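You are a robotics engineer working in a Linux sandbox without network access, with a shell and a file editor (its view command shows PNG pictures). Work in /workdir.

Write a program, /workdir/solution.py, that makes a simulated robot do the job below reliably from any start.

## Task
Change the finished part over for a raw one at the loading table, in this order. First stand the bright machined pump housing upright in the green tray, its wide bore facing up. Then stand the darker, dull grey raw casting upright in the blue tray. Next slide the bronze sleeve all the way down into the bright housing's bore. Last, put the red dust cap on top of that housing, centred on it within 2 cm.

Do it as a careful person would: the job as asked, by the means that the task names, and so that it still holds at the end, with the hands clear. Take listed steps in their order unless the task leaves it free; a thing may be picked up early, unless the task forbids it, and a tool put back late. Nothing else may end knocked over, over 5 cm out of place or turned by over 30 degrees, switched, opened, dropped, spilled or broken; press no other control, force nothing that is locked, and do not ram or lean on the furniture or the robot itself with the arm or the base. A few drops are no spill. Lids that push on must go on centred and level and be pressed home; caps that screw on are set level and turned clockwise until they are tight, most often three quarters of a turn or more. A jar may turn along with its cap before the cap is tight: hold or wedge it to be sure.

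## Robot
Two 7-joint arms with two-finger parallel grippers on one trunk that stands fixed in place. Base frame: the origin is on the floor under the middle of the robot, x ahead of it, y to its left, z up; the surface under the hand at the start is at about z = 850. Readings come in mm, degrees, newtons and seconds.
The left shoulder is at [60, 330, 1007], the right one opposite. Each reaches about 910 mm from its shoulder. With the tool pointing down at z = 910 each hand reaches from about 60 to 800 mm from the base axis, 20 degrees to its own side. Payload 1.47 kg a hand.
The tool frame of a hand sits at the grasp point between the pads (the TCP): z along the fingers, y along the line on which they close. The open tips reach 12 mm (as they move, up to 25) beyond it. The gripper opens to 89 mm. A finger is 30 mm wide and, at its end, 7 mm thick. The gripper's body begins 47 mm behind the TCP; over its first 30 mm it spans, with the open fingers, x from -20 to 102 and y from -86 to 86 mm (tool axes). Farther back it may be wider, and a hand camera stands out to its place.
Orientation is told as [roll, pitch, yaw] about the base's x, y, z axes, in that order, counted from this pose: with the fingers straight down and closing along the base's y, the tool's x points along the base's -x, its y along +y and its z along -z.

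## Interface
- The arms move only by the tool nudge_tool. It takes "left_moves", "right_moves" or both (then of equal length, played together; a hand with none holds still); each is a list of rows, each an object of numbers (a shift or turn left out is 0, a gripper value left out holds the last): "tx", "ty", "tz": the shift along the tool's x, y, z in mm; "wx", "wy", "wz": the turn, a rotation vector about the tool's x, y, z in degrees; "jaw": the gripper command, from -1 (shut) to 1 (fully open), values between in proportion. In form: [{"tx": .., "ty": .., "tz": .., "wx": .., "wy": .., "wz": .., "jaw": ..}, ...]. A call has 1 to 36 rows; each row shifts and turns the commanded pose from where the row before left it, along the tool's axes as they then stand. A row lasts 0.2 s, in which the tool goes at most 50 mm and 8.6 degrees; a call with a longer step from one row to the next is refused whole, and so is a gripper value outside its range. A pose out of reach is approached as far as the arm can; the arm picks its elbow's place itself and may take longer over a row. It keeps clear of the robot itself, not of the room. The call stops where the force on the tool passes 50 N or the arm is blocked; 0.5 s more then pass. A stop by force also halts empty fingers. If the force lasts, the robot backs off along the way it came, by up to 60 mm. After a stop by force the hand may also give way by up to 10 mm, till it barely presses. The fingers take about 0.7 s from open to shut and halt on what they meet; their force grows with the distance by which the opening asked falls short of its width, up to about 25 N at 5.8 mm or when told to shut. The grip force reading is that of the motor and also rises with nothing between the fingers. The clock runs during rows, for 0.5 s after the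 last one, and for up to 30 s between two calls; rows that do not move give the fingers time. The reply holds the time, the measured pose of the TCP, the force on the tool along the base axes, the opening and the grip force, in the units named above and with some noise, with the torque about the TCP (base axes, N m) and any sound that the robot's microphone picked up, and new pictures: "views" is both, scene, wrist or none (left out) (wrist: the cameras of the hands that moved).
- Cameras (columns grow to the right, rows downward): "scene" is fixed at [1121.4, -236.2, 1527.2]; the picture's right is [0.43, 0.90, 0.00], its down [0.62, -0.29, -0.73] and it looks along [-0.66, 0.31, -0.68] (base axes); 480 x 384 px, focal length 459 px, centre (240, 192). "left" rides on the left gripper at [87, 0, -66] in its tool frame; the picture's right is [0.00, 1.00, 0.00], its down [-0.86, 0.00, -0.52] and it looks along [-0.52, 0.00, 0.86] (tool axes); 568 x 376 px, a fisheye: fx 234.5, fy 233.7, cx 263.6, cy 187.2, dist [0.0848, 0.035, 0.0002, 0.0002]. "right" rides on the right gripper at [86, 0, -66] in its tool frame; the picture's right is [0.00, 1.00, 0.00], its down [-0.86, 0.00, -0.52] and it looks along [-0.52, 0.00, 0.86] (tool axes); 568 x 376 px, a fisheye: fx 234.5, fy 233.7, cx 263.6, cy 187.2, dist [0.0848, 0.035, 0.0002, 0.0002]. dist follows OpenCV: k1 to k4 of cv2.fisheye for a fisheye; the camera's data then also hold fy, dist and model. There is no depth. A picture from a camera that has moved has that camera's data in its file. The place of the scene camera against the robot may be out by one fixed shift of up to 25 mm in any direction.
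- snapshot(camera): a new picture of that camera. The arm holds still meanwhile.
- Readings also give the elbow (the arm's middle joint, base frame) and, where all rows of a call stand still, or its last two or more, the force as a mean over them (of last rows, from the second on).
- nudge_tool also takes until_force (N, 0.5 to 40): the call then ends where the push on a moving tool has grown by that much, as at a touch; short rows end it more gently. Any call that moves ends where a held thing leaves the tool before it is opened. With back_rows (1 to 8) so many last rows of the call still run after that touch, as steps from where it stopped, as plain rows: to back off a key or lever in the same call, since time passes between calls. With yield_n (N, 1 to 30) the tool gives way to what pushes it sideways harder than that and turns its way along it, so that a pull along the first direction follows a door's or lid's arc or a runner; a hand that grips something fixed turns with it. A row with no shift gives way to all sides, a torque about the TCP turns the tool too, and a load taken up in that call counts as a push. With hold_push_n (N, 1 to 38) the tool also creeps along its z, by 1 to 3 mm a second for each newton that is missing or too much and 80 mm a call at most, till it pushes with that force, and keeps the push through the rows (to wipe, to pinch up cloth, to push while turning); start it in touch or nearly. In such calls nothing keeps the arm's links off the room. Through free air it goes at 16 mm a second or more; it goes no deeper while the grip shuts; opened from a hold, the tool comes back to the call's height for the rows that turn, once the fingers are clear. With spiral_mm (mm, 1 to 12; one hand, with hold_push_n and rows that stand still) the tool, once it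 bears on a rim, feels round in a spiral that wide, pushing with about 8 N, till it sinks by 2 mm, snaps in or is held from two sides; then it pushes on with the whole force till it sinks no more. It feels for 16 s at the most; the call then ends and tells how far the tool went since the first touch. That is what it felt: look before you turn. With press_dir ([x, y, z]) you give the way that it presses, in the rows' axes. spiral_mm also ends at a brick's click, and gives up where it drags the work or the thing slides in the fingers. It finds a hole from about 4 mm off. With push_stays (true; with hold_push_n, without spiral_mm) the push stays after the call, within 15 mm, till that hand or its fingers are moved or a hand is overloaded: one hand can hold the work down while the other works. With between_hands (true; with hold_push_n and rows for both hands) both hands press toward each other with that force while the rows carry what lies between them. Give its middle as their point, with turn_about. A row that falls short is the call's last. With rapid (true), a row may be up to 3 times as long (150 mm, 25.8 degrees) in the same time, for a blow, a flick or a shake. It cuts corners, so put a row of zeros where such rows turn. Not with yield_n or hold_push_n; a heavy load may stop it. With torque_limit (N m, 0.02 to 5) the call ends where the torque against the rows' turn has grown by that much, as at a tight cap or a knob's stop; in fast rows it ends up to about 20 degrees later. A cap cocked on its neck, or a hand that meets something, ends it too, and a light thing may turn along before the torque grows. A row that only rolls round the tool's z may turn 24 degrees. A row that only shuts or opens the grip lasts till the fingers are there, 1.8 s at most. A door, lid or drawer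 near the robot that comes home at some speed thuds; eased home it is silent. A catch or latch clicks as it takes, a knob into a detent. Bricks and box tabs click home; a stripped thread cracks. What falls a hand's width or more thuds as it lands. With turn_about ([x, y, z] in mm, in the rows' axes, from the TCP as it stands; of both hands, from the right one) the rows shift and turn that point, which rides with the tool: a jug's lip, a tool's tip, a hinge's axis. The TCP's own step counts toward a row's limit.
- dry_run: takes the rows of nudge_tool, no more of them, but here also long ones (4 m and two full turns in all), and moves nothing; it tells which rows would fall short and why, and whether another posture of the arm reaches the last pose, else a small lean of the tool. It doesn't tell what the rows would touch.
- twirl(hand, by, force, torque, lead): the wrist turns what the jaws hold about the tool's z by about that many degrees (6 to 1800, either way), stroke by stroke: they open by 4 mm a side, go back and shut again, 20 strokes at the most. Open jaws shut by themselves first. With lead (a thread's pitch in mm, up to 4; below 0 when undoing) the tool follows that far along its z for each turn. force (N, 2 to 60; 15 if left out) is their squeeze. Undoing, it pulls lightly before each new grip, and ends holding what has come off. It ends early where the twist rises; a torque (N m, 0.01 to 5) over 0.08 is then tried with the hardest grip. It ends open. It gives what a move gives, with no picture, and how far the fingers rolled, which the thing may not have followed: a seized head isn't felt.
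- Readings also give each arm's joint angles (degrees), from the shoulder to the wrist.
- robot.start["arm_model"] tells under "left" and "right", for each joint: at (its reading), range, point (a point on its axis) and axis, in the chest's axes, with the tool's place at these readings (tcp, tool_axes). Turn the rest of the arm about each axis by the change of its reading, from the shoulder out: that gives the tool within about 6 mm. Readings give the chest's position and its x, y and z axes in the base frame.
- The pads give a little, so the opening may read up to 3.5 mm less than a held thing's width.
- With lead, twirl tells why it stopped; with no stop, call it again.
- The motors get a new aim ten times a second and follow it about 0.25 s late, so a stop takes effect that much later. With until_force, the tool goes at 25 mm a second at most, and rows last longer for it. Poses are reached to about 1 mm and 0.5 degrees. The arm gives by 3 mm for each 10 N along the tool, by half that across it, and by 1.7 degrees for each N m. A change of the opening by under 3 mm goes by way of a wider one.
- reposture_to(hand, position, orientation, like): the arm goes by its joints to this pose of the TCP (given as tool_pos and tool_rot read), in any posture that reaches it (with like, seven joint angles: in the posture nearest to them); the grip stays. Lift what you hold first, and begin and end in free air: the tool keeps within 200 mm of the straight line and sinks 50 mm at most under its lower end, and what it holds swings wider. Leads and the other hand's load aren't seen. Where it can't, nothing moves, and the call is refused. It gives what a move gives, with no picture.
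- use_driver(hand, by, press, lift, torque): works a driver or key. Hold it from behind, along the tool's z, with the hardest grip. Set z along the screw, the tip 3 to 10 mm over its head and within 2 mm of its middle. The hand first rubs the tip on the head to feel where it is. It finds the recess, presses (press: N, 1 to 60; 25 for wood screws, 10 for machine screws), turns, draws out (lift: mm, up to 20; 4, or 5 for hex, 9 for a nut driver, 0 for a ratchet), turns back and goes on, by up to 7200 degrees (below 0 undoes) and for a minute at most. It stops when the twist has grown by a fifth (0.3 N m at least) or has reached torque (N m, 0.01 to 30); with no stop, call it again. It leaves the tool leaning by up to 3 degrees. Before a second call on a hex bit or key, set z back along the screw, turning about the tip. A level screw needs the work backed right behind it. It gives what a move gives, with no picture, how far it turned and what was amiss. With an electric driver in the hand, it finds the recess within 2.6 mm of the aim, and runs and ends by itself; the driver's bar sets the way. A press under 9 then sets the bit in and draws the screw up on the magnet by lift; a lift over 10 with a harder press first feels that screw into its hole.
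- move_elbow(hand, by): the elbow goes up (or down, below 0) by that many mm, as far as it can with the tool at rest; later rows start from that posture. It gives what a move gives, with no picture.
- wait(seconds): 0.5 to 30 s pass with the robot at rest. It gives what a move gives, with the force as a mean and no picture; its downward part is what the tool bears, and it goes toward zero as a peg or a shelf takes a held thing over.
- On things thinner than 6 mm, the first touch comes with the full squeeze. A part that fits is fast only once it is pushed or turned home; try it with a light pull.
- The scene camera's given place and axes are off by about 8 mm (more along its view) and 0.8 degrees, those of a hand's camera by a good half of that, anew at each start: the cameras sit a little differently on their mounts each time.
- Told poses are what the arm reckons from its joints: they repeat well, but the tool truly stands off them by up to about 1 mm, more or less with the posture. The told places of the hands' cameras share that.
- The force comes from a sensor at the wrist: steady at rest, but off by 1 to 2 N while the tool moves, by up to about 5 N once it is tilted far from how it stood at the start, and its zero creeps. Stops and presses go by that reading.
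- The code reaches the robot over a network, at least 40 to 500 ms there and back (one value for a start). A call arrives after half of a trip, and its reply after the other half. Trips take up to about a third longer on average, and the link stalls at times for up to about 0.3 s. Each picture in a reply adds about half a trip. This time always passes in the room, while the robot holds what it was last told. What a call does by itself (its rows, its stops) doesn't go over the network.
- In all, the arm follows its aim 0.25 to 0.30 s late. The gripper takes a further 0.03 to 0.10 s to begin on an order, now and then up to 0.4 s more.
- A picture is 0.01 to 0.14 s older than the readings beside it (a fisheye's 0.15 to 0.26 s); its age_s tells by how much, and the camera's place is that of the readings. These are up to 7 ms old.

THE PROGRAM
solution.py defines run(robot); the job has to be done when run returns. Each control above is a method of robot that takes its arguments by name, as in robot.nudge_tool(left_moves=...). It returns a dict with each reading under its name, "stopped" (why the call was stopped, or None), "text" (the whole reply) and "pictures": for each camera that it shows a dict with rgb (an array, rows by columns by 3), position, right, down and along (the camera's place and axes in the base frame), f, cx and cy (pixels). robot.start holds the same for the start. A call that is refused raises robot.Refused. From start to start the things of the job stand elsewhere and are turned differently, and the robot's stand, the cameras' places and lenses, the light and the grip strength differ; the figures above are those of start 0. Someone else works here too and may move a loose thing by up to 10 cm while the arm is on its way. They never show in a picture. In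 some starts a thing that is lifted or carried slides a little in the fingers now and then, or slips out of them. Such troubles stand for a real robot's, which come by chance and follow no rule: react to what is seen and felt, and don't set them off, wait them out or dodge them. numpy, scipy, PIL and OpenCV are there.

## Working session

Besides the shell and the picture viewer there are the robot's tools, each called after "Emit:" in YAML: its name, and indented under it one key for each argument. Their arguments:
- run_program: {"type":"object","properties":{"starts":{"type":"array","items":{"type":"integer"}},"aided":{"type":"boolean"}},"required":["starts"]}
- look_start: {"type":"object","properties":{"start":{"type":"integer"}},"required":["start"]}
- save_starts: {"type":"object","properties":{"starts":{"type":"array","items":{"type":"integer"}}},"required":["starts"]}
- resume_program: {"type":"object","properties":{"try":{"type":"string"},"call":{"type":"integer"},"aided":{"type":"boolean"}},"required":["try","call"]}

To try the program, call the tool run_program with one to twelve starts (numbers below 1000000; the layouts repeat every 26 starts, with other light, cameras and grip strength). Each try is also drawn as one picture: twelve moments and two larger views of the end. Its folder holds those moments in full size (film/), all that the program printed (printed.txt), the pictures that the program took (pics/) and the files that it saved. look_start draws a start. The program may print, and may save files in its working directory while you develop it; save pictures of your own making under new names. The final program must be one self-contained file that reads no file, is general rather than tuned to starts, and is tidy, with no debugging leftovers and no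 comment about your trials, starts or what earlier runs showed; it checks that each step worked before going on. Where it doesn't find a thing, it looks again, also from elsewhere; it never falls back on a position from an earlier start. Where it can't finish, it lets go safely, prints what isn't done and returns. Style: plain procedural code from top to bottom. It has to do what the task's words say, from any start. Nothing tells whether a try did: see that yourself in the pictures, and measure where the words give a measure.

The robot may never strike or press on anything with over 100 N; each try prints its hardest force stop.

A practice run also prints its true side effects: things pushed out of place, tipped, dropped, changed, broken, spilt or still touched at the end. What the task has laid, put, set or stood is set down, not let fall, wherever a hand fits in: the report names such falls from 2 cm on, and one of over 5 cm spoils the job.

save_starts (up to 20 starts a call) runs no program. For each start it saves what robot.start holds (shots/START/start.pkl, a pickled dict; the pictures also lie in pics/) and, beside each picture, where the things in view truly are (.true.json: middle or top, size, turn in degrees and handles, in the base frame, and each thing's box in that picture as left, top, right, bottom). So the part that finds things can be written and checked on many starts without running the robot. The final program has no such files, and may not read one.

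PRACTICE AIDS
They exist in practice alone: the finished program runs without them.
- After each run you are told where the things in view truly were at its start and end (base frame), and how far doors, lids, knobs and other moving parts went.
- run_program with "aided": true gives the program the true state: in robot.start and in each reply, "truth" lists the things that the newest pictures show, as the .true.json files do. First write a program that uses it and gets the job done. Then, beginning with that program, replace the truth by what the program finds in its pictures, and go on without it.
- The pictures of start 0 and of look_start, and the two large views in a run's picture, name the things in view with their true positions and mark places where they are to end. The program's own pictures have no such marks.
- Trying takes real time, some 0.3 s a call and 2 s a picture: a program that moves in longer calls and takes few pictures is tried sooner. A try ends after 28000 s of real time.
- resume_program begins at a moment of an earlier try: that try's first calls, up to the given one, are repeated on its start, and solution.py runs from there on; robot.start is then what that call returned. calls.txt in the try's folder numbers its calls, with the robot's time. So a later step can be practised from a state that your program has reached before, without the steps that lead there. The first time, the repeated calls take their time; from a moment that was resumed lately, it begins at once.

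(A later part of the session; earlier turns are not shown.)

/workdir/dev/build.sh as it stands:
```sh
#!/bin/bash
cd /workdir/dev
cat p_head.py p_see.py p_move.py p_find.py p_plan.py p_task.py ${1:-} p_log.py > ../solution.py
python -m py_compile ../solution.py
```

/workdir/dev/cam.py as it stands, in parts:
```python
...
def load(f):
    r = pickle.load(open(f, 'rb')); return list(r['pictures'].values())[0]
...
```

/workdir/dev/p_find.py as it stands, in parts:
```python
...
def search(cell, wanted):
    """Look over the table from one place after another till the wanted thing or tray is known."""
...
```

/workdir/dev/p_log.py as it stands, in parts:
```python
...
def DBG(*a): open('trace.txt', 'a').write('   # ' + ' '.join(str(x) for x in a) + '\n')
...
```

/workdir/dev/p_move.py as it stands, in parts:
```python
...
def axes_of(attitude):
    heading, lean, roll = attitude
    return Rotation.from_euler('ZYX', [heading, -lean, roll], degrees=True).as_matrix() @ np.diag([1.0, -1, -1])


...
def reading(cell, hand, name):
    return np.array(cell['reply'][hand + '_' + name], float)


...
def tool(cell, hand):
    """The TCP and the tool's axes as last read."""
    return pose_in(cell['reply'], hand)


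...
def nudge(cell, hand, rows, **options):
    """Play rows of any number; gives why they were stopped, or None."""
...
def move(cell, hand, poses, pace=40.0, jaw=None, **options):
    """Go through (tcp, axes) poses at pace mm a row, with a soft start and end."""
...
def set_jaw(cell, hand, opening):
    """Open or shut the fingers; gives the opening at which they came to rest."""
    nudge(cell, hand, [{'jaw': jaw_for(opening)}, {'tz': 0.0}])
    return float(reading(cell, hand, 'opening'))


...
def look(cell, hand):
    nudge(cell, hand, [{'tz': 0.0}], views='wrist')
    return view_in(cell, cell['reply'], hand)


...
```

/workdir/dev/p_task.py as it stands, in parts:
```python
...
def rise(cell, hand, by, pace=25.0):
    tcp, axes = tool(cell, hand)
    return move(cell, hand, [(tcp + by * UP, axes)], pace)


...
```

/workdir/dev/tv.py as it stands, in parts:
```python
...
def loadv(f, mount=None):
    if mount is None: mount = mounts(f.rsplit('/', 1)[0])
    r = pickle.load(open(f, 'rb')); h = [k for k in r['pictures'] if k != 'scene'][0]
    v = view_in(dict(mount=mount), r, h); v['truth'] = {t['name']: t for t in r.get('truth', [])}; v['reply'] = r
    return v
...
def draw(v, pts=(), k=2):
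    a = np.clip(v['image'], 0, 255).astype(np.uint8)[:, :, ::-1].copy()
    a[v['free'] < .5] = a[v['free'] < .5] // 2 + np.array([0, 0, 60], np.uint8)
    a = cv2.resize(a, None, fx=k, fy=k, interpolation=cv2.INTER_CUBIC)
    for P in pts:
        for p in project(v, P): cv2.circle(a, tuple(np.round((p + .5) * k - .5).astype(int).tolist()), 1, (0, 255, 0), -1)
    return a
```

```bash
cd /workdir/dev; cat ../runs/016_start0/printed.txt; grep -E '^   #|TRUE' ../runs/016_start0/trace.txt | grep -v notice | cut -c1-190 | tail -n +7
```

```text
done True
   # mount right sleeve [-6.5 -0.5  3.  -0.4 -0.   0.1] 0.30
   # mount left cap [ 4.6  3.4  2.6 -0.2  0.4  0.2] 0.32
   # tray green (array([629.3, 222.7, 854. ]), 180.0)
   # plan housing left cost 13 [574.7 -37.1 934. ] [-39.  -0.   0.] [676.2 170.2 942. ] [-24.  -0.   0.]
      TRUE machined pump housing ([546.0, -70.0, 912.0], -89.0, 1)
   # held housing [8.4 8.4 2.  1.  0.6 1.8 1.2] moved [ 0.7  0.4 -0.8] tilt [-0.2 -0.5] at [547.4 -70.2 955.8]
      TRUE machined pump housing ([675.0, 170.0, 942.0], -75.0, 1)
   # held housing [8.5 8.4 2.  0.9 0.8 1.9 1.9] moved [ 0.6  0.6 -0.7] tilt [-0.1 -0.9] at [676.8 169.9 986.2]
   # lowered housing short 0.4
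      TRUE machined pump housing ([676.0, 170.0, 898.0], -75.0, 0)
   # tray green (array([629.1, 222.5, 854. ]), 0.1)
   # tray blue (array([ 588.5, -109.4,  854. ]), 179.9)
   # plan casting left cost 0 [585.5 325.6 934. ] [-39.  -0.   0.] [557.3 -74.4 942. ] [-39.  -0.   0.]
      TRUE raw casting ([559.0, 295.0, 912.0], -89.0, 1)
   # held casting [7.4 7.4 7.3 0.6 0.5 0.5 1.1] moved [ 0.2  0.7 -1. ] tilt [-0.2 -0.7] at [560.7 294.4 955.8]
      TRUE raw casting ([556.0, -74.0, 943.0], -89.0, 1)
   # held casting [7.  7.2 7.  0.7 0.6 0.5 1.1] moved [ 0.1  0.7 -1.1] tilt [-0.1 -0.5] at [557.9 -74.1 986.9]
   # lowered casting short 0.8
      TRUE raw casting ([556.0, -74.0, 898.0], -90.0, 0)
   # tray blue (array([ 588.4, -109.4,  854. ]), 179.9)
   # plan sleeve left cost 13 [ 379.6 -124.7  895.3] [0. 8. 0.] [677.9 171.4 996. ] [0. 8. 0.]
      TRUE bronze sleeve ([382.0, -125.0, 892.0], 87.0, 0)
   # held sleeve [7.8 4.2 3.4 0.9 0.9 0.4 0.5] moved [-0.6 -0.2 -1.2] tilt [ 0.5 -0.1] at [ 380.  -125.2  917.4]
      TRUE bronze sleeve ([609.0, 171.0, 983.0], 87.0, 0)
   # held sleeve [7.3 7.6 2.5 0.8 0.8 1.  0.6] moved [-0.2 -0.1 -1.1] tilt [0.3 0.1] at [ 608.1  171.  1008.6]
      TRUE bronze sleeve ([683.0, 172.0, 969.0], 87.0, 0)
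   # on face H [678.6 171.6 942. ] [47.4] 0.97 S [-3.3  0.4 45.1] [36.8] 0.96 expected [-3.8  0.  45. ]
   # dip [-0.2 -3.2  1.2]
   # wall [-0.5 -1.  -0.8] F [ 1.4 -1.8  1. ]
   # straight [-0.8 -0.3 -4.4] F [-0.3  0.2  4. ]
   # slid [678.5 171.5 919.3] F [-0.3 -0.9 -3.9]
   # slid [678.7 171.4 915.7] F [-3.7  0.2  4.9]
   # slid [678.8 171.4 915.7] F [-3.5  0.3  4.8]
      TRUE machined pump housing ([676.0, 171.0, 898.0], -75.0, 0)
      TRUE bronze sleeve ([679.0, 172.0, 917.0], 87.0, 0)
   # on housing sleeve (array([0.1, 0.3, 0.3]), array([0.4, 0.4]), 0.8944444444444445)
   # pressed home 1.1
   # on housing sleeve (array([0. , 0.6, 0.2]), array([0.3, 0.5]), 0.9222222222222223)
   # plan cap left cost 13 [372.  194.4 893.2] [2. 8. 0.] [678.5 171.5 955.7] [-13.   8.   0.]
      TRUE dust cap ([376.0, 194.0, 881.0], -178.0, 0)
   # held cap [8.8 8.8 8.8 8.8 8.8 0.9 0.9] moved [ 0.1 -0.8 -0.3] tilt [1.5 0. ] at [375.4 194.  878. ]
      TRUE dust cap ([611.0, 186.0, 973.0], 167.0, 1)
   # held cap [9.  9.1 9.  9.  9.1 4.8 0.8] moved [-0.2 -0.8  0.4] tilt [1.3 0.1] at [610.8 185.8 970.9]
   # cap short 1.9
      TRUE dust cap ([679.0, 171.0, 960.0], 167.0, 0)
   # on housing cap (array([-0.2, -1.1, 15.5]), array([ 0.1, -0. ]), 0.8222222222222222)
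```

```bash
cd /workdir/dev; python - <<'EOF'
from tv import *
F=sorted(glob.glob('../runs/016_start0/v*.pkl'))
ims=[]
for f in F:
    r=pickle.load(open(f,'rb'))
    if 'on_housing' in r['tag']:
        print(f,[ (t['name'],t.get('centre') or t.get('top'),t.get('foot_top_z'),t.get('size')) for t in r['truth'] if any(k in t['name'] for k in ('sleeve','housing','cap'))])
        v=loadv(f); ims.append(draw(v,k=3)[150:800,400:1200])
cv2.imwrite('a.png',np.hstack([ims[1],ims[2]]))
EOF
grep -n press_home ../runs/016_start0/trace.txt | cut -c1-200;  grep -n 'slide_down' ../runs/016_start0/trace.txt | cut -c1-200
```

```text
../runs/016_start0/v102.pkl [('machined pump housing', [676.0, 171.0, 898.0], [854.0, 942.0], [127.0, 127.0, 88.0]), ('bronze sleeve', [679.0, 172.0, 917.0], [890.0, 944.0], [74.0, 74.0, 54.0]), ("No 1 housing's bore", [679.0, 172.0, 888.0], None, [74.0, 74.0]), ('dust cap', [376.0, 195.0, 866.0], [850.0, 882.0], [88.0, 88.0, 32.0])]
../runs/016_start0/v107.pkl [('machined pump housing', [676.0, 171.0, 898.0], [854.0, 942.0], [127.0, 127.0, 88.0]), ('bronze sleeve', [679.0, 172.0, 917.0], [890.0, 944.0], [74.0, 74.0, 54.0]), ("No 1 housing's bore", [679.0, 172.0, 888.0], None, [74.0, 74.0]), ('dust cap', [376.0, 195.0, 866.0], [850.0, 882.0], [88.0, 88.0, 32.0])]
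../runs/016_start0/v125.pkl [('machined pump housing', [676.0, 171.0, 898.0], [854.0, 942.0], [127.0, 127.0, 88.0]), ('bronze sleeve', [679.0, 172.0, 917.0], [890.0, 944.0], [74.0, 74.0, 54.0]), ("No 1 housing's bore", [679.0, 172.0, 888.0], None, [74.0, 74.0]), ('dust cap', [679.0, 171.0, 960.0], [944.0, 976.0], [88.0, 88.0, 32.0])]
165:103 t278 travel<press_home<fit_sleeve l [675.7 171.  984.4] [-0.1  8.4 -0.1] F[0.1, -0.8, 1.3] M[0.11, 0.04, 0.03] op59.8/0 el1247 J[ 9 26  8 82 -6 64 18] 
166:104 t280 press_home<fit_sleeve l [675.9 171.5 965.8] [-0.   8.  -0.1] F[-0.1, -0.6, 7.6] M[0.26, 0.17, 0.07] op60.5/1 el1244 J[ 9 27  8 83 -6 62 18] 
168:105 t281 rise<press_home<fit_sleeve l [675.9 171.5 979.9] [-0.1  7.8 -0.1] F[0.4, -0.6, 1.2] M[0.09, 0.08, 0.02] op59.8/0 el1245 J[ 9 27  8 81 -6 65 18] 
151:95 t262 bear_down<slide_down<fit_sleeve l [675.6 171.8 964.4] [0.2 7.8 0.1] F[-0.3, -0.9, -3.9] M[0.08, 0.06, 0.02] op74.2/25 el1244 J[ 9 27  8 83 -7 63 19] 
153:96 t265 bear_down<slide_down<fit_sleeve l [675.8 171.8 960.8] [0.2 7.9 0. ] F[-3.7, 0.2, 4.9] M[0.1, 0.24, 0.02] op74.2/25 el1244 J[ 9 27  8 84 -7 62 19] 
155:97 t267 bear_down<slide_down<fit_sleeve l [675.9 171.8 960.8] [0.2 7.9 0. ] F[-3.5, 0.3, 4.8] M[0.08, 0.24, 0.01] op74.2/25 el1244 J[ 9 27  8 84 -7 62 19] 
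157:98 t268 slide_down<fit_sleeve l [675.9 171.8 960.8] [0.2 7.9 0. ] F[1.0, -1.2, 3.7] M[0.09, 0.15, 0.02] op74.2/25 el1244 J[ 9 27  8 84 -7 62 19] 
158:99 t271 set_jaw<let_go<slide_down<fit_slee l [675.9 171.8 960.9] [0.2 7.8 0. ] F[0.1, -0.6, 0.8] M[0.08, 0.04, 0.03] op88.9/0 el1243 J[ 9 27  8 83 -7 62 19] 
159:100 t272 rise<let_go<slide_down<fit_sleeve l [675.2 171.8 979.5] [ 0.2  7.7 -0. ] F[0.3, -0.7, 1.0] M[0.11, 0.07, 0.02] op88.6/0 el1245 J[ 9 27  8 81 -6 65 18] 
```

View /workdir/dev/a.png

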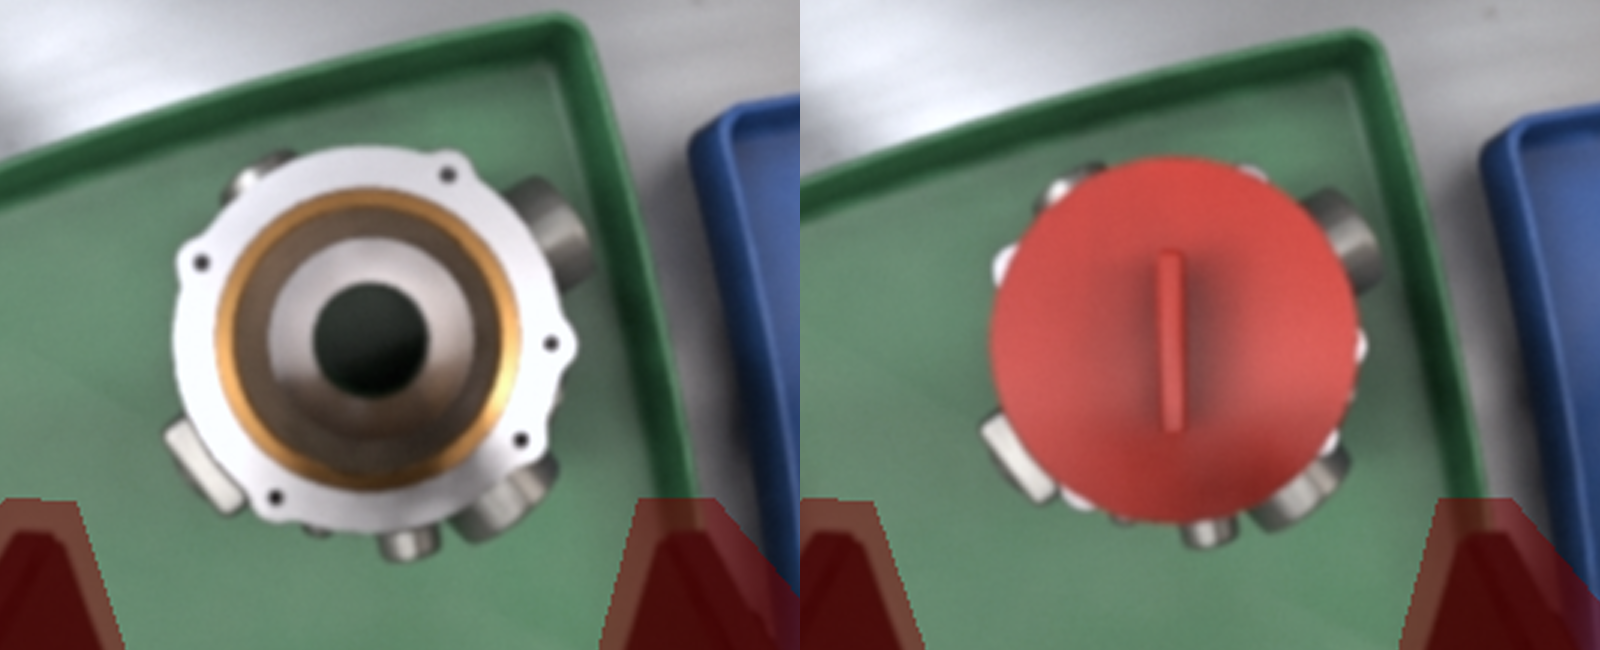

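View /workdir/runs/016_start0/film.png

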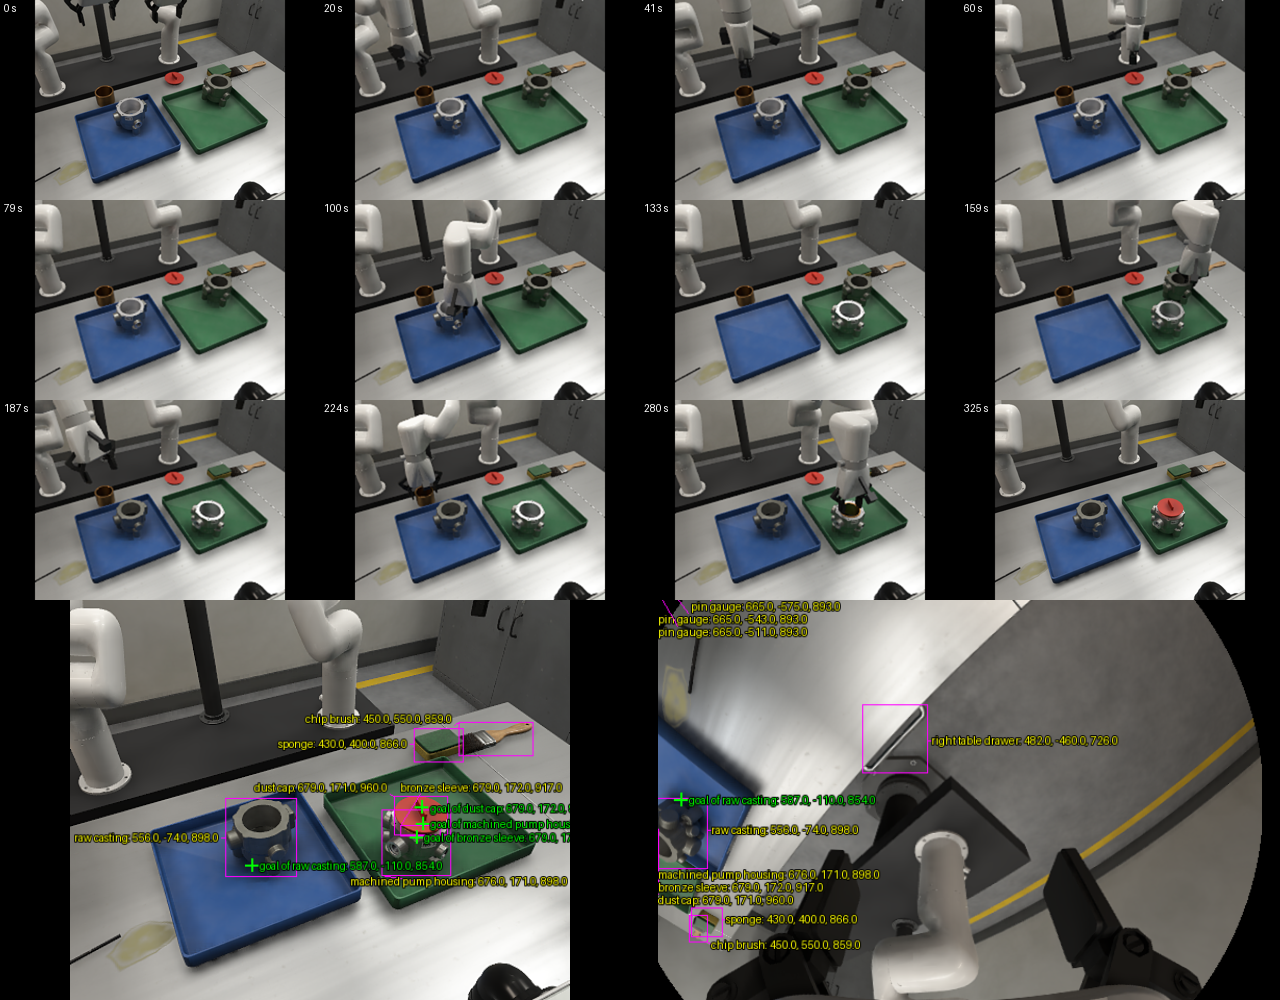

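```bash
cd /workdir/dev; cat > x_press.py <<'EOF'


def run(robot):
    cell = dict(robot=robot, reply=robot.start, mount={}, things={}, trays={})
    hand = 'left'
    tcp, axes = tool(cell, hand)
    axes = axes_of([0, 0, 0])
    set_jaw(cell, hand, 56)
    move(cell, hand, [(np.array([679.0, 171.6, 975]), axes)])
    for f in (5, 15, 25, 38):
        nudge(cell, hand, [{'tz': 0.0}] * 15, hold_push_n=f, views='wrist')
        DBG(f, tool(cell, hand)[0], reading(cell, hand, 'contact_force'), [t['foot_top_z'] for t in cell['reply']['truth'] if t['name'] == 'bronze sleeve'])
    nudge(cell, hand, [{'wz': 3.0}] * 8 + [{'wz': -3.0}] * 8, hold_push_n=30, views='wrist')
    DBG('twist', tool(cell, hand)[0], reading(cell, hand, 'contact_force'), [t['foot_top_z'] for t in cell['reply']['truth'] if t['name'] == 'bronze sleeve'])
    rise(cell, hand, 50)
    look(cell, hand)
    DBG([t['foot_top_z'] for t in cell['reply']['truth'] if t['name'] == 'bronze sleeve'])
EOF
./build.sh x_press.py
```

```text
(no output)
```

Emit:
resume_program:
  try: "016_start0"
  call: 105
  aided: true

```text
start 0: the program ran to its end; ended at 306 s after 9 calls; force stops 0; side effects: none; picture: runs/017_start0/film.png
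truly, at the start (base frame, mm): machined pump housing middle [544.0, -71.0, 898.0], turned -90.0 degrees; green parts tray top [630.0, 225.0, 854.0], turned -90.0 degrees; raw casting middle [557.0, 294.0, 898.0], turned -90.0 degrees; blue parts tray top [587.0, -110.0, 854.0], turned -90.0 degrees; bronze sleeve middle [381.0, -125.0, 877.0], turned 87.0 degrees; No 1 housing's bore top [547.0, -70.0, 888.0], turned -96.0 degrees; dust cap middle [376.0, 195.0, 866.0], turned -178.0 degrees; sponge middle [430.0, 400.0, 866.0]; parts tray middle [587.0, -110.0, 867.0], turned -90.0 degrees; parts tray middle [630.0, 225.0, 867.0], turned -90.0 degrees; left table drawer middle [482.0, 190.0, 726.0], slid to 0.0 (shut 0.0, open 320.0)
truly, at the end (base frame, mm): machined pump housing middle [678.0, 174.0, 898.0], turned -79.0 degrees; green parts tray top [631.0, 225.0, 854.0], turned -90.0 degrees; raw casting middle [556.0, -74.0, 898.0], turned -90.0 degrees; blue parts tray top [587.0, -110.0, 854.0], turned -90.0 degrees; bronze sleeve middle [680.0, 176.0, 917.0], turned 83.0 degrees; No 1 housing's bore top [680.0, 176.0, 888.0], turned -85.0 degrees; dust cap middle [376.0, 195.0, 866.0], turned -178.0 degrees; parts tray middle [631.0, 225.0, 867.0], turned -90.0 degrees; parts tray middle [587.0, -110.0, 867.0], turned -90.0 degrees; left table drawer middle [482.0, 190.0, 726.0], slid to 0.0 (shut 0.0, open 320.0); sponge middle [430.0, 400.0, 866.0]; pin gauge middle [665.0, -575.0, 893.0], turned -90.0 degrees; pin gauge middle [665.0, -543.0, 893.0], turned -90.0 degrees; pin gauge middle [665.0, -511.0, 893.0], turned -90.0 degrees; right table drawer middle [482.0, -460.0, 726.0], slid to 0.0 (shut 0.0, open 320.0)
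truly, parts that move: left table drawer slides from 0 (shut) to 320 (open) mm: 0 at the start, 0 to 0 on the way, 0 at the end; right table drawer slides from 0 (shut) to 320 (open) mm: 0 at the start, 0 to 0 on the way, 0 at the end
```

```bash
cd /workdir/dev; ls ../runs | tail -2; grep -E '^   #' ../runs/017*/trace.txt | cut -c1-190
```

```text
016_start0
017_start0
   # 5 [679.1 171.2 965.1] [-1.2 -0.3  4.6] [[890.0, 944.0]]
   # 15 [679.2 171.3 964.7] [-5.1  1.  15.4] [[890.0, 944.0]]
   # 25 [679.3 171.  964.6] [-7.6  0.9 24.8] [[890.0, 944.0]]
   # 38 [679.3 170.9 964.1] [-12.1   2.8  38.5] [[890.0, 944.0]]
   # twist [681.6 161.2 958.7] [0.6 0.1 2.4] [[890.0, 944.0]]
   # [[890.0, 944.0]]
```

```bash
cd /workdir/dev; ./build.sh; cat > sm.py <<'EOF'
import sys, glob, re
pat = re.compile(sys.argv[2]) if len(sys.argv) > 2 else None
for d in sorted(glob.glob('../runs/%s*' % sys.argv[1])):
    print('==', d[8:], open(d + '/printed.txt').read().strip().replace('\n', ' | ')[-300:])
    try: L = open(d + '/trace.txt').read().split('\n')
    except Exception: continue
    if pat:
        for l in L:
            if pat.search(l): print(l[:200])
EOF
```

```text
(no output)
```

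Emit:
run_program:
  starts: [1,2,3,4,5,6,7,9]
  aided: true

```text
start 1: the program ran to its end; ended at 308 s after 133 calls; force stops 0; side effects: none; picture: runs/018_start1/film.png
truly, at the start (base frame, mm): machined pump housing middle [542.0, -186.0, 898.0], turned -90.0 degrees; green parts tray top [629.0, 110.0, 854.0], turned -90.0 degrees; raw casting middle [556.0, 179.0, 898.0], turned -90.0 degrees; blue parts tray top [585.0, -225.0, 854.0], turned -90.0 degrees; bronze sleeve middle [345.0, -179.0, 877.0], turned 98.0 degrees; dust cap middle [386.0, 206.0, 866.0], turned 82.0 degrees; parts tray middle [585.0, -225.0, 867.0], turned -90.0 degrees; parts tray middle [629.0, 110.0, 867.0], turned -90.0 degrees; sponge middle [380.0, 400.0, 866.0]; left table drawer middle [432.0, 190.0, 726.0], slid to 0.0 (shut 0.0, open 320.0)
truly, at the end (base frame, mm): machined pump housing middle [628.0, 58.0, 898.0], turned -179.0 degrees; raw casting middle [538.0, -175.0, 898.0], turned -14.0 degrees; blue parts tray top [585.0, -225.0, 854.0], turned -90.0 degrees; bronze sleeve middle [629.0, 56.0, 917.0], turned 83.0 degrees; No 1 housing's bore top [629.0, 56.0, 888.0], turned 175.0 degrees; dust cap middle [630.0, 56.0, 960.0], turned 82.0 degrees; chip brush middle [400.0, 550.0, 859.0], turned -90.0 degrees; sponge middle [380.0, 400.0, 866.0]; tool holder middle [330.0, -905.0, 937.0], turned -90.0 degrees; right table drawer middle [432.0, -460.0, 726.0], slid to 0.0 (shut 0.0, open 320.0); tool holder rack middle [435.0, -905.0, 881.0], turned 0.0 degrees; hex key middle [649.0, -500.0, 852.0], turned -78.0 degrees
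truly, parts that move: left table drawer slides from 0 (shut) to 320 (open) mm: 0 at the start, 0 to 0 on the way, 0 at the end; right table drawer slides from 0 (shut) to 320 (open) mm: 0 at the start, 0 to 0 on the way, 0 at the end
done True

start 2: the program ran to its end; ended at 418 s after 178 calls; force stops 0; side effects: none; picture: runs/018_start2/film.png
truly, at the start (base frame, mm): machined pump housing middle [494.0, -236.0, 898.0], turned -90.0 degrees; green parts tray top [580.0, 60.0, 854.0], turned -90.0 degrees; raw casting middle [507.0, 129.0, 898.0], turned -90.0 degrees; blue parts tray top [537.0, -275.0, 854.0], turned -90.0 degrees; bronze sleeve middle [324.0, -320.0, 877.0], turned 18.0 degrees; dust cap middle [340.0, -38.0, 866.0], turned 18.0 degrees; parts tray middle [537.0, -275.0, 867.0], turned -90.0 degrees; parts tray middle [580.0, 60.0, 867.0], turned -90.0 degrees; right table drawer middle [432.0, -460.0, 726.0], slid to 0.0 (shut 0.0, open 320.0); hex key middle [600.0, -550.0, 852.0], turned -78.0 degrees
truly, at the end (base frame, mm): machined pump housing middle [609.0, 7.0, 898.0], turned -120.0 degrees; green parts tray top [580.0, 60.0, 854.0], turned -90.0 degrees; raw casting middle [506.0, -241.0, 898.0], turned -121.0 degrees; blue parts tray top [537.0, -275.0, 854.0], turned -90.0 degrees; bronze sleeve middle [612.0, 6.0, 917.0], turned 34.0 degrees; No 1 housing's bore top [612.0, 6.0, 888.0], turned -126.0 degrees; dust cap middle [612.0, 6.0, 960.0], turned 16.0 degrees; chip brush middle [400.0, 550.0, 859.0], turned -90.0 degrees; sponge middle [380.0, 400.0, 866.0]; tool holder middle [330.0, -905.0, 937.0], turned -90.0 degrees; hex key middle [600.0, -550.0, 852.0], turned -78.0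 degrees; right table drawer middle [432.0, -460.0, 726.0], slid to 0.0 (shut 0.0, open 320.0); tool holder rack middle [435.0, -905.0, 881.0], turned 0.0 degrees; pin gauge block middle [615.0, -740.0, 865.0], turned -90.0 degrees
truly, parts that move: right table drawer slides from 0 (shut) to 320 (open) mm: 0 at the start, 0 to 0 on the way, 0 at the end; left table drawer slides from 0 (shut) to 320 (open) mm: 0 at the start, 0 to 0 on the way, 0 at the end
done True

start 3: the program ran to its end; ended at 310 s after 122 calls; force stops 0; side effects: none; picture: runs/018_start3/film.png
truly, at the start (base frame, mm): machined pump housing middle [562.0, -186.0, 898.0], turned -90.0 degrees; green parts tray top [649.0, 110.0, 854.0], turned -90.0 degrees; raw casting middle [576.0, 179.0, 898.0], turned -90.0 degrees; blue parts tray top [605.0, -225.0, 854.0], turned -90.0 degrees; bronze sleeve middle [424.0, -141.0, 877.0], turned -90.0 degrees; dust cap middle [437.0, 143.0, 866.0], turned 165.0 degrees; parts tray middle [649.0, 110.0, 867.0], turned -90.0 degrees; parts tray middle [605.0, -225.0, 867.0], turned -90.0 degrees; sponge middle [480.0, 400.0, 866.0]
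truly, at the end (base frame, mm): machined pump housing middle [565.0, 73.0, 898.0], turned -51.0 degrees; green parts tray top [649.0, 110.0, 854.0], turned -90.0 degrees; raw casting middle [559.0, -173.0, 898.0], turned -15.0 degrees; blue parts tray top [605.0, -225.0, 854.0], turned -90.0 degrees; bronze sleeve middle [567.0, 76.0, 917.0], turned -28.0 degrees; No 1 housing's bore top [567.0, 76.0, 888.0], turned -57.0 degrees; dust cap middle [437.0, 143.0, 866.0], turned 165.0 degrees; chip brush middle [500.0, 550.0, 859.0], turned -90.0 degrees; sponge middle [480.0, 400.0, 866.0]
truly, parts that move: right table drawer slides from 0 (shut) to 320 (open) mm: 0 at the start, 0 to 0 on the way, 0 at the end; left table drawer slides from 0 (shut) to 320 (open) mm: 0 at the start, 0 to 0 on the way, 0 at the end
done False

start 4: the program ran to its end; ended at 529 s after 231 calls; force stops 0; side effects: none; picture: runs/018_start4/film.png
truly, at the start (base frame, mm): machined pump housing middle [650.0, -186.0, 898.0], turned -90.0 degrees; green parts tray top [736.0, 110.0, 854.0], turned -90.0 degrees; raw casting middle [663.0, 179.0, 898.0], turned -90.0 degrees; bronze sleeve middle [375.0, -72.0, 877.0], turned 110.0 degrees; dust cap middle [457.0, 206.0, 866.0], turned -100.0 degrees; sponge middle [430.0, 400.0, 866.0]
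truly, at the end (base frame, mm): machined pump housing middle [681.0, 40.0, 898.0], turned 165.0 degrees; green parts tray top [736.0, 110.0, 854.0], turned -90.0 degrees; raw casting middle [659.0, -191.0, 898.0], turned -126.0 degrees; blue parts tray top [693.0, -225.0, 854.0], turned -90.0 degrees; bronze sleeve middle [681.0, 37.0, 917.0], turned 111.0 degrees; No 1 housing's bore top [681.0, 37.0, 888.0], turned 159.0 degrees; dust cap middle [681.0, 38.0, 960.0], turned -42.0 degrees; chip brush middle [450.0, 550.0, 859.0], turned -90.0 degrees; sponge middle [430.0, 400.0, 866.0]; right table drawer middle [482.0, -460.0, 726.0], slid to 0.0 (shut 0.0, open 320.0)
truly, parts that move: left table drawer slides from 0 (shut) to 320 (open) mm: 0 at the start, 0 to 0 on the way, 0 at the end; right table drawer slides from 0 (shut) to 320 (open) mm: 0 at the start, 0 to 0 on the way, 0 at the end
The housing did not get there: stopped in row 8 (right hand): the held thing left the tool; the commanded pose is now the measured one
done True

start 5: the program ran to its end; ended at 286 s after 127 calls; force stops 0; side effects: none; picture: runs/018_start5/film.png
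truly, at the start (base frame, mm): machined pump housing middle [544.0, 0.0, 898.0], turned -90.0 degrees; green parts tray top [630.0, 296.0, 854.0], turned -90.0 degrees; raw casting middle [557.0, 365.0, 898.0], turned -90.0 degrees; blue parts tray top [587.0, -39.0, 854.0], turned -90.0 degrees; bronze sleeve middle [391.0, 62.0, 877.0], turned -6.0 degrees; dust cap middle [383.0, 286.0, 866.0], turned -159.0 degrees; parts tray middle [587.0, -39.0, 867.0], turned -90.0 degrees; sponge middle [430.0, 450.0, 866.0]
truly, at the end (base frame, mm): machined pump housing middle [676.0, 243.0, 898.0], turned -75.0 degrees; green parts tray top [630.0, 296.0, 854.0], turned -90.0 degrees; raw casting middle [555.0, -73.0, 898.0], turned -90.0 degrees; blue parts tray top [587.0, -39.0, 854.0], turned -90.0 degrees; bronze sleeve middle [678.0, 244.0, 917.0], turned -6.0 degrees; No 1 housing's bore top [678.0, 244.0, 888.0], turned -81.0 degrees; dust cap middle [678.0, 244.0, 960.0], turned -177.0 degrees; chip brush middle [450.0, 600.0, 859.0], turned -90.0 degrees; sponge middle [430.0, 450.0, 866.0]; tool holder middle [380.0, -855.0, 937.0], turned -90.0 degrees; tool holder rack middle [485.0, -855.0, 881.0], turned 0.0 degrees; pin gauge middle [665.0, -568.0, 893.0], turned -90.0 degrees; pin gauge middle [665.0, -536.0, 893.0], turned -90.0 degrees; pin gauge middle [665.0, -504.0, 893.0], turned -90.0 degrees; pin gauge middle [665.0, -472.0, 893.0], turned -90.0 degrees
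truly, parts that move: left table drawer slides from 0 (shut) to 320 (open) mm: 0 at the start, 0 to 0 on the way, 0 at the end
done True

start 6: the program ran to its end; ended at 392 s after 160 calls; force stops 0; side effects: none; picture: runs/018_start6/film.png
truly, at the start (base frame, mm): machined pump housing middle [578.0, -186.0, 898.0], turned -90.0 degrees; green parts tray top [665.0, 110.0, 854.0], turned -90.0 degrees; raw casting middle [592.0, 179.0, 898.0], turned -90.0 degrees; blue parts tray top [621.0, -225.0, 854.0], turned -90.0 degrees; bronze sleeve middle [374.0, -149.0, 877.0], turned -99.0 degrees; dust cap middle [456.0, 52.0, 866.0], turned 104.0 degrees; parts tray middle [621.0, -225.0, 867.0], turned -90.0 degrees
truly, at the end (base frame, mm): machined pump housing middle [601.0, 40.0, 898.0], turned -134.0 degrees; green parts tray top [665.0, 110.0, 854.0], turned -90.0 degrees; raw casting middle [559.0, -155.0, 898.0], turned -15.0 degrees; blue parts tray top [621.0, -225.0, 854.0], turned -90.0 degrees; bronze sleeve middle [603.0, 39.0, 917.0], turned -110.0 degrees; No 1 housing's bore top [603.0, 39.0, 888.0], turned -140.0 degrees; dust cap middle [603.0, 39.0, 960.0], turned 104.0 degrees; chip brush middle [450.0, 550.0, 859.0], turned -90.0 degrees; sponge middle [430.0, 400.0, 866.0]; right table drawer middle [482.0, -460.0, 726.0], slid to 0.0 (shut 0.0, open 320.0)
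truly, parts that move: right table drawer slides from 0 (shut) to 320 (open) mm: 0 at the start, 0 to 0 on the way, 0 at the end; left table drawer slides from 0 (shut) to 320 (open) mm: 0 at the start, 0 to 0 on the way, 0 at the end
done True

start 7: the program ran to its end; ended at 354 s after 144 calls; force stops 0; side effects: none; picture: runs/018_start7/film.png
truly, at the start (base frame, mm): machined pump housing middle [494.0, -128.0, 898.0], turned -90.0 degrees; green parts tray top [580.0, 168.0, 854.0], turned -90.0 degrees; raw casting middle [507.0, 237.0, 898.0], turned -90.0 degrees; bronze sleeve middle [332.0, -134.0, 877.0], turned -21.0 degrees; dust cap middle [335.0, 117.0, 866.0], turned 74.0 degrees; sponge middle [380.0, 350.0, 866.0]; parts tray middle [537.0, -167.0, 867.0], turned -90.0 degrees; parts tray middle [580.0, 168.0, 867.0], turned -90.0 degrees; left table drawer middle [432.0, 140.0, 726.0], slid to 0.0 (shut 0.0, open 320.0); chip brush middle [400.0, 500.0, 859.0], turned -90.0 degrees
truly, at the end (base frame, mm): machined pump housing middle [628.0, 109.0, 898.0], turned -70.0 degrees; green parts tray top [580.0, 168.0, 854.0], turned -90.0 degrees; raw casting middle [505.0, -133.0, 898.0], turned -89.0 degrees; blue parts tray top [537.0, -167.0, 854.0], turned -90.0 degrees; bronze sleeve middle [630.0, 111.0, 917.0], turned 89.0 degrees; No 1 housing's bore top [630.0, 111.0, 888.0], turned -76.0 degrees; dust cap middle [630.0, 110.0, 960.0], turned -16.0 degrees; chip brush middle [400.0, 500.0, 859.0], turned -90.0 degrees; sponge middle [380.0, 350.0, 866.0]; pin gauge middle [615.0, -568.0, 893.0], turned -90.0 degrees; pin gauge middle [615.0, -600.0, 893.0], turned -90.0 degrees; pin gauge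 middle [615.0, -632.0, 893.0], turned -90.0 degrees; pin gauge middle [615.0, -664.0, 893.0], turned -90.0 degrees; hex key middle [600.0, -442.0, 852.0], turned -78.0 degrees; pin gauge middle [615.0, -696.0, 893.0], turned -90.0 degrees; pin gauge block middle [615.0, -632.0, 865.0], turned -90.0 degrees
truly, parts that move: left table drawer slides from 0 (shut) to 320 (open) mm: 0 at the start, 0 to 0 on the way, 0 at the end
The cap did not get there: stopped in row 24 (left hand): the held thing left the tool; the commanded pose is now the measured one
done True

start 9: the program ran to its end; ended at 317 s after 138 calls; force stops 0; side effects: none; picture: runs/018_start9/film.png
truly, at the start (base frame, mm): machined pump housing middle [544.0, -158.0, 898.0], turned -90.0 degrees; green parts tray top [630.0, 138.0, 854.0], turned -90.0 degrees; raw casting middle [557.0, 207.0, 898.0], turned -90.0 degrees; blue parts tray top [587.0, -197.0, 854.0], turned -90.0 degrees; bronze sleeve middle [376.0, -176.0, 877.0], turned 43.0 degrees; dust cap middle [397.0, 117.0, 866.0], turned -53.0 degrees; parts tray middle [587.0, -197.0, 867.0], turned -90.0 degrees; sponge middle [430.0, 400.0, 866.0]; parts tray middle [630.0, 138.0, 867.0], turned -90.0 degrees
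truly, at the end (base frame, mm): machined pump housing middle [676.0, 86.0, 898.0], turned -121.0 degrees; green parts tray top [630.0, 138.0, 854.0], turned -90.0 degrees; raw casting middle [540.0, -146.0, 898.0], turned -47.0 degrees; blue parts tray top [587.0, -197.0, 854.0], turned -90.0 degrees; bronze sleeve middle [679.0, 85.0, 917.0], turned 43.0 degrees; No 1 housing's bore top [679.0, 85.0, 888.0], turned -127.0 degrees; dust cap middle [678.0, 86.0, 960.0], turned -26.0 degrees; chip brush middle [450.0, 550.0, 859.0], turned -90.0 degrees; sponge middle [430.0, 400.0, 866.0]; pin gauge middle [665.0, -598.0, 893.0], turned -90.0 degrees; hex key middle [650.0, -472.0, 852.0], turned -78.0 degrees; right table drawer middle [482.0, -460.0, 726.0], slid to 0.0 (shut 0.0, open 320.0)
truly, parts that move: right table drawer slides from 0 (shut) to 320 (open) mm: 0 at the start, 0 to 0 on the way, 0 at the end; left table drawer slides from 0 (shut) to 320 (open) mm: 0 at the start, 0 to 0 on the way, 0 at the end
done True
```

```bash
cd /workdir/dev; python sm.py 018 '# (held .*moved \[.*[ -]([2-9]|[1-9][0-9])\.[0-9 ]*.*\] tilt|wall|straight|cap short|lowered|mount)' | cut -c1-150 | grep -v 'mount' ; echo; tail -32 ../runs/018_start3/trace.txt | cut -c1-150
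```

```text
== 018_start1 done True
   # lowered housing short 1.0
   # lowered casting short 0.4
   # wall [ 0.1 -1.3 -0.9] F [-2.  -2.2  3.2]
   # straight [ -0.   -0.1 -11.6] F [ 0.2  0.5 -0.1]
   # cap short 2.0
== 018_start2 done True
   # lowered housing short -0.0
   # held casting [8.4 8.4 7.7 0.9 0.5 0.5 1. ] moved [ 2.1 -0.8 -0. ] tilt [-0.6  0.5] at [511.7 129.9 958.2]
   # lowered casting short 1.0
   # held sleeve [7.3 7.6 3.4 3.  1.2 1.5 0.5] moved [-0.4  1.2 -2.3] tilt [ 0.4 -0.7] at [ 323.5 -317.5  916.4]
   # held sleeve [8.1 8.1 3.4 1.1 1.  0.4 0.4] moved [-0.6  1.1 -2.3] tilt [ 0.2 -0.8] at [ 558.2   58.8 1007.5]
   # wall [-0.2 -0.6 -0.5] F [ 1.3 -0.5  1.3]
   # straight [-0.4  0.2 -3.7] F [0.2 0.4 6.1]
   # held cap [9. 9. 9. 9. 9. 9. 9.] moved [-0.6 -0.6 -8.9] tilt [3.2 1.5] at [342.2 -38.8 869.9]
   # held cap [8.5 8.3 8.5 8.5 8.5 8.7 4.4] moved [-1.5  0.1 -3.4] tilt [6.7 3.6] at [541.8 -14.6 969.8]
   # cap short 2.4
== 018_start3 done False
   # lowered housing short 0.7
   # lowered casting short 0.6
   # held sleeve [7.7 8.4 3.4 1.3 0.8 0.2 0.2] moved [ 0.4  0.6 -2.1] tilt [-1.  -0.3] at [ 655.8   58.1 1008.1]
   # wall [ 0.6 -1.  -0.5] F [ 2.2 -1.   3.6]
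   # straight [-0.8  0.  -2.4] F [-0.2  0.6  7.3]
== 018_start4 The housing did not get there: stopped in row 8 (right hand): the held thing left the tool; the commanded pose is now the measured one |
   # held housing [1.2 8.3 8.5 8.5 0.8 0.6 1. ] moved [-0.8 -1.  -3.3] tilt [ 1.  -0.3] at [673.1  37.9 984.4]
   # lowered housing short 1.3
   # held casting [1.1 8.1 8.1 8.1 6.3 0.5 0.8] moved [ 0.9  1.1 -5.5] tilt [ 0.  -0.6] at [504.   55.9 982.4]
   # lowered casting short -0.3
   # lowered casting short 0.4
   # wall [-0.  -0.8 -0.7] F [ 4.1 -1.2  2.1]
   # straight [ -1.   -0.1 -14.9] F [-0.5 -0.1  0.6]
   # held cap [4.8 5.6 4.6 8.9 8.7 8.7 8.7] moved [ -3.1   0.8 -13.5] tilt [ 9.2 -2.5] at [607.3  73.3 956.6]
   # held cap [8.7 8.5 8.5 8.4 8.7 8.5 7.5] moved [ 0.4  0.4 -5.4] tilt [0.1 0.1] at [630.   85.3 964.1]
   # cap short 2.2
== 018_start5 done True
   # lowered housing short 0.0
   # lowered casting short 0.2
   # wall [ 0.4 -0.5 -0.5] F [ 2.6 -1.7  1.8]
   # straight [  0.2   0.3 -16.1] F [-0.2 -0.4  0.1]
   # cap short 2.1
== 018_start6 done True
   # lowered housing short 0.3
   # lowered casting short 1.7
   # wall [-0.2 -0.6 -0.7] F [ 2.1 -1.5  1.9]
   # straight [-0.3  0.  -4.4] F [-0.1 -0.5  5.8]
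   # cap short 1.4
== 018_start7 The cap did not get there: stopped in row 24 (left hand): the held thing left the tool; the commanded pose is now the measured one | don
   # held housing [2.1 8.4 8.4 4.1 1.  0.9 1.7] moved [ 1.   0.8 -4. ] tilt [-0.1 -0.5] at [628.3 117.2 982.4]
   # lowered housing short 0.0
   # lowered casting short 0.3
   # wall [ 0.6 -1.2 -0.1] F [ 3.  -1.8  3. ]
   # straight [  0.1   0.2 -14.1] F [-0.2  0.5  0.9]
   # cap short 2.1
== 018_start9 done True
   # held housing [1.2 1.3 8.9 9.  5.6 1.2 1.4] moved [-0.3  0.3 -8. ] tilt [ 0.3 -0.9] at [676.3  85.6 978.8]
   # lowered housing short -0.0
   # held casting [1.7 1.  1.6 0.9 1.  8.1 8.2] moved [  0.1   1.5 -17.3] tilt [-0.  -0.1] at [561.3 210.3 942. ]
   # lowered casting short 2.0
   # wall [-0.4 -0.6 -1.4] F [-1.3 -1.9  2. ]
   # straight [ 0.   0.2 -4.4] F [0.5 0.2 5.3]
   # held cap [9.2 9.2 9.2 9.  9.2 9.2 9. ] moved [-0.5 -0.3 -6.3] tilt [0.3 0. ] at [615.3 117.  963.7]
   # cap short 2.6

   # on housing sleeve None
101 t255 travel<press_home<fit_sleeve l [587.9  39.2 983.4] [-165.2   -0.     0. ] F[0.1, -0.3, 0.8] M[0.03, 0.0, 0.0] op59.7/0 el1244 J[  46   28  -2
102 t257 press_home<fit_sleeve l [588.   40.3 959. ] [-165.1    0.1    0. ] F[0.8, -0.3, 0.4] M[0.06, 0.1, -0.01] op59.7/0 el1243 J[  46   28  -23   8
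   # pressed home -3.8
103 t258 rise<press_home<fit_sleeve l [587.3  40.4 978.5] [-165.1    0.1   -0.1] F[0.3, -0.3, 0.5] M[0.06, 0.05, -0.01] op59.7/0 el1244 J[  46   28  -
104 t263 travel<look_at<on_housing<fit_slee l [ 549.1   61.2 1016.3] [-28.7  25.4  -0. ] F[0.8, 0.0, -0.1] M[0.0, 0.1, -0.05] op88.9/0 el1301 J[ 65  -
105 t264 look<look_at<on_housing<fit_sleeve l [ 549.2   61.3 1016.3] [-28.8  25.3   0. ] F[0.6, 0.1, 0.0] M[0.0, 0.09, -0.04] op88.9/0 el1301 J[ 65  -
      TRUE bronze sleeve ([567.0, 76.0, 917.0], -28.0, 0)
   # on housing sleeve (array([-15.4,  28.2,  22.2]), array([ 0.2, -0.2]), 0.2388888888888889)
106 t265 travel<look_at<locate<fit_cap l [ 549.1   61.4 1016.2] [-28.7  24.8  -0.1] F[0.4, 0.0, 0.0] M[0.0, 0.06, -0.04] op88.9/0 el1301 J[ 65  -1 -36
107 t266 look<look_at<locate<fit_cap l [ 548.9   61.4 1016.2] [-28.8  24.8  -0.1] F[0.6, 0.1, 0.1] M[0.0, 0.08, -0.06] op88.9/0 el1301 J[ 65  -2 -36 1
   # notice housing score 0.66 share 0.80 [566.4  75.8 942. ] [37.2 47.4]
108 t267 travel<look_at<locate<fit_cap l [ 525.    95.9 1015.3] [-26.5  24.9   0. ] F[0.4, -0.2, -0.1] M[0.04, 0.06, -0.02] op88.5/0 el1303 J[ 62 -10 
109 t268 look<look_at<locate<fit_cap l [ 525.4   96.2 1015.8] [-26.5  24.8  -0. ] F[0.4, -0.2, 0.0] M[0.03, 0.04, -0.02] op88.9/0 el1303 J[ 62 -10 -34
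   # notice housing score 0.72 share 0.79 [566.3  75.7 941.9] [37.3 47.3]
110 t272 park<travel<look_at<search<locate< l [ 292.2  563.3 1118.4] [45.2  0.1 -0.3] F[0.3, -0.2, 0.7] M[0.03, 0.04, -0.01] op88.9/0 el1242 J[ 23 -45
111 t276 travel<look_at<search<locate<fit_c r [ 511.8 -133.  1175.7] [23.5 20.1  0.1] F[-0.4, 0.5, 0.1] M[-0.04, -0.05, -0.03] op88.9/0 el1305 J[ 32 -
112 t277 look<look_at<search<locate<fit_cap r [ 511.3 -133.7 1175.3] [23.4 20.1  0.1] F[-0.5, 0.5, 0.2] M[-0.05, -0.06, -0.04] op88.9/0 el1304 J[ 32 -
   # notice housing score 0.86 share 0.61 [566.6  76.  942.8] [37.2 47.5]
113 t281 park<travel<look_at<locate<fit_cap r [ 293.7 -563.7 1121.4] [-45.1  -0.   -0.1] F[-0.4, 0.4, 0.0] M[-0.04, -0.06, 0.01] op88.9/0 el1272 J[  4
114 t285 travel<look_at<locate<fit_cap l [ 524.2   58.6 1014.9] [23.5 25.1  0.1] F[0.8, 0.3, 0.5] M[-0.05, 0.13, -0.01] op88.5/0 el1297 J[ 42   3  -4 
115 t286 look<look_at<locate<fit_cap l [ 524.2   58.4 1015.2] [23.5 25.1  0. ] F[1.1, 0.3, 0.2] M[-0.04, 0.16, -0.01] op88.9/0 el1297 J[ 42   3  -4 11
   # notice housing score 0.68 share 0.83 [566.7  75.8 941.9] [37.4 47.3]
116 t290 park<travel<look_at<search<locate< l [ 295.4  564.5 1121.7] [44.7  0.2  0.1] F[0.3, 0.0, 0.4] M[0.0, 0.04, 0.0] op88.9/0 el1245 J[ 23 -44 -41
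117 t294 travel<look_at<search<locate<fit_c r [ 511.4 -133.4 1176.7] [23.5 20.   0.2] F[-0.5, 0.6, 0.2] M[-0.06, -0.07, -0.04] op88.9/0 el1305 J[ 32 -
118 t295 look<look_at<search<locate<fit_cap r [ 511.3 -133.8 1176.5] [23.4 20.   0.3] F[-0.3, 0.5, 0.0] M[-0.05, -0.06, -0.04] op88.9/0 el1305 J[ 32 -
   # notice housing score 0.87 share 0.60 [566.6  75.7 942.9] [37.2 47.6]
119 t299 park<travel<look_at<locate<fit_cap r [ 293.3 -563.8 1121.2] [-44.8   0.4   0. ] F[-0.4, 0.4, -0.3] M[-0.06, -0.04, 0.0] op88.9/0 el1270 J[  4
120 t304 travel<look_at<locate<fit_cap l [ 555.3  119.1 1015.5] [-76.7  25.1  -0.4] F[0.3, -0.3, 0.1] M[0.05, 0.03, -0.03] op88.5/0 el1257 J[116 -32 -
121 t305 look<look_at<locate<fit_cap l [ 555.1  119.2 1015.4] [-76.7  25.1  -0.4] F[0.2, -0.6, -0.1] M[0.07, 0.0, -0.02] op88.9/0 el1257 J[116 -32 -88
   # notice housing score 0.72 share 0.76 [566.6  76.  942. ] [37.3 47.3]
122 t310 park l [ 292.3  563.1 1120.5] [45.2  0.2 -0.3] F[0.3, -0.4, 0.5] M[0.07, 0.02, 0.01] op88.9/0 el1244 J[ 22 -44 -41 116 -27  99  31] 
```

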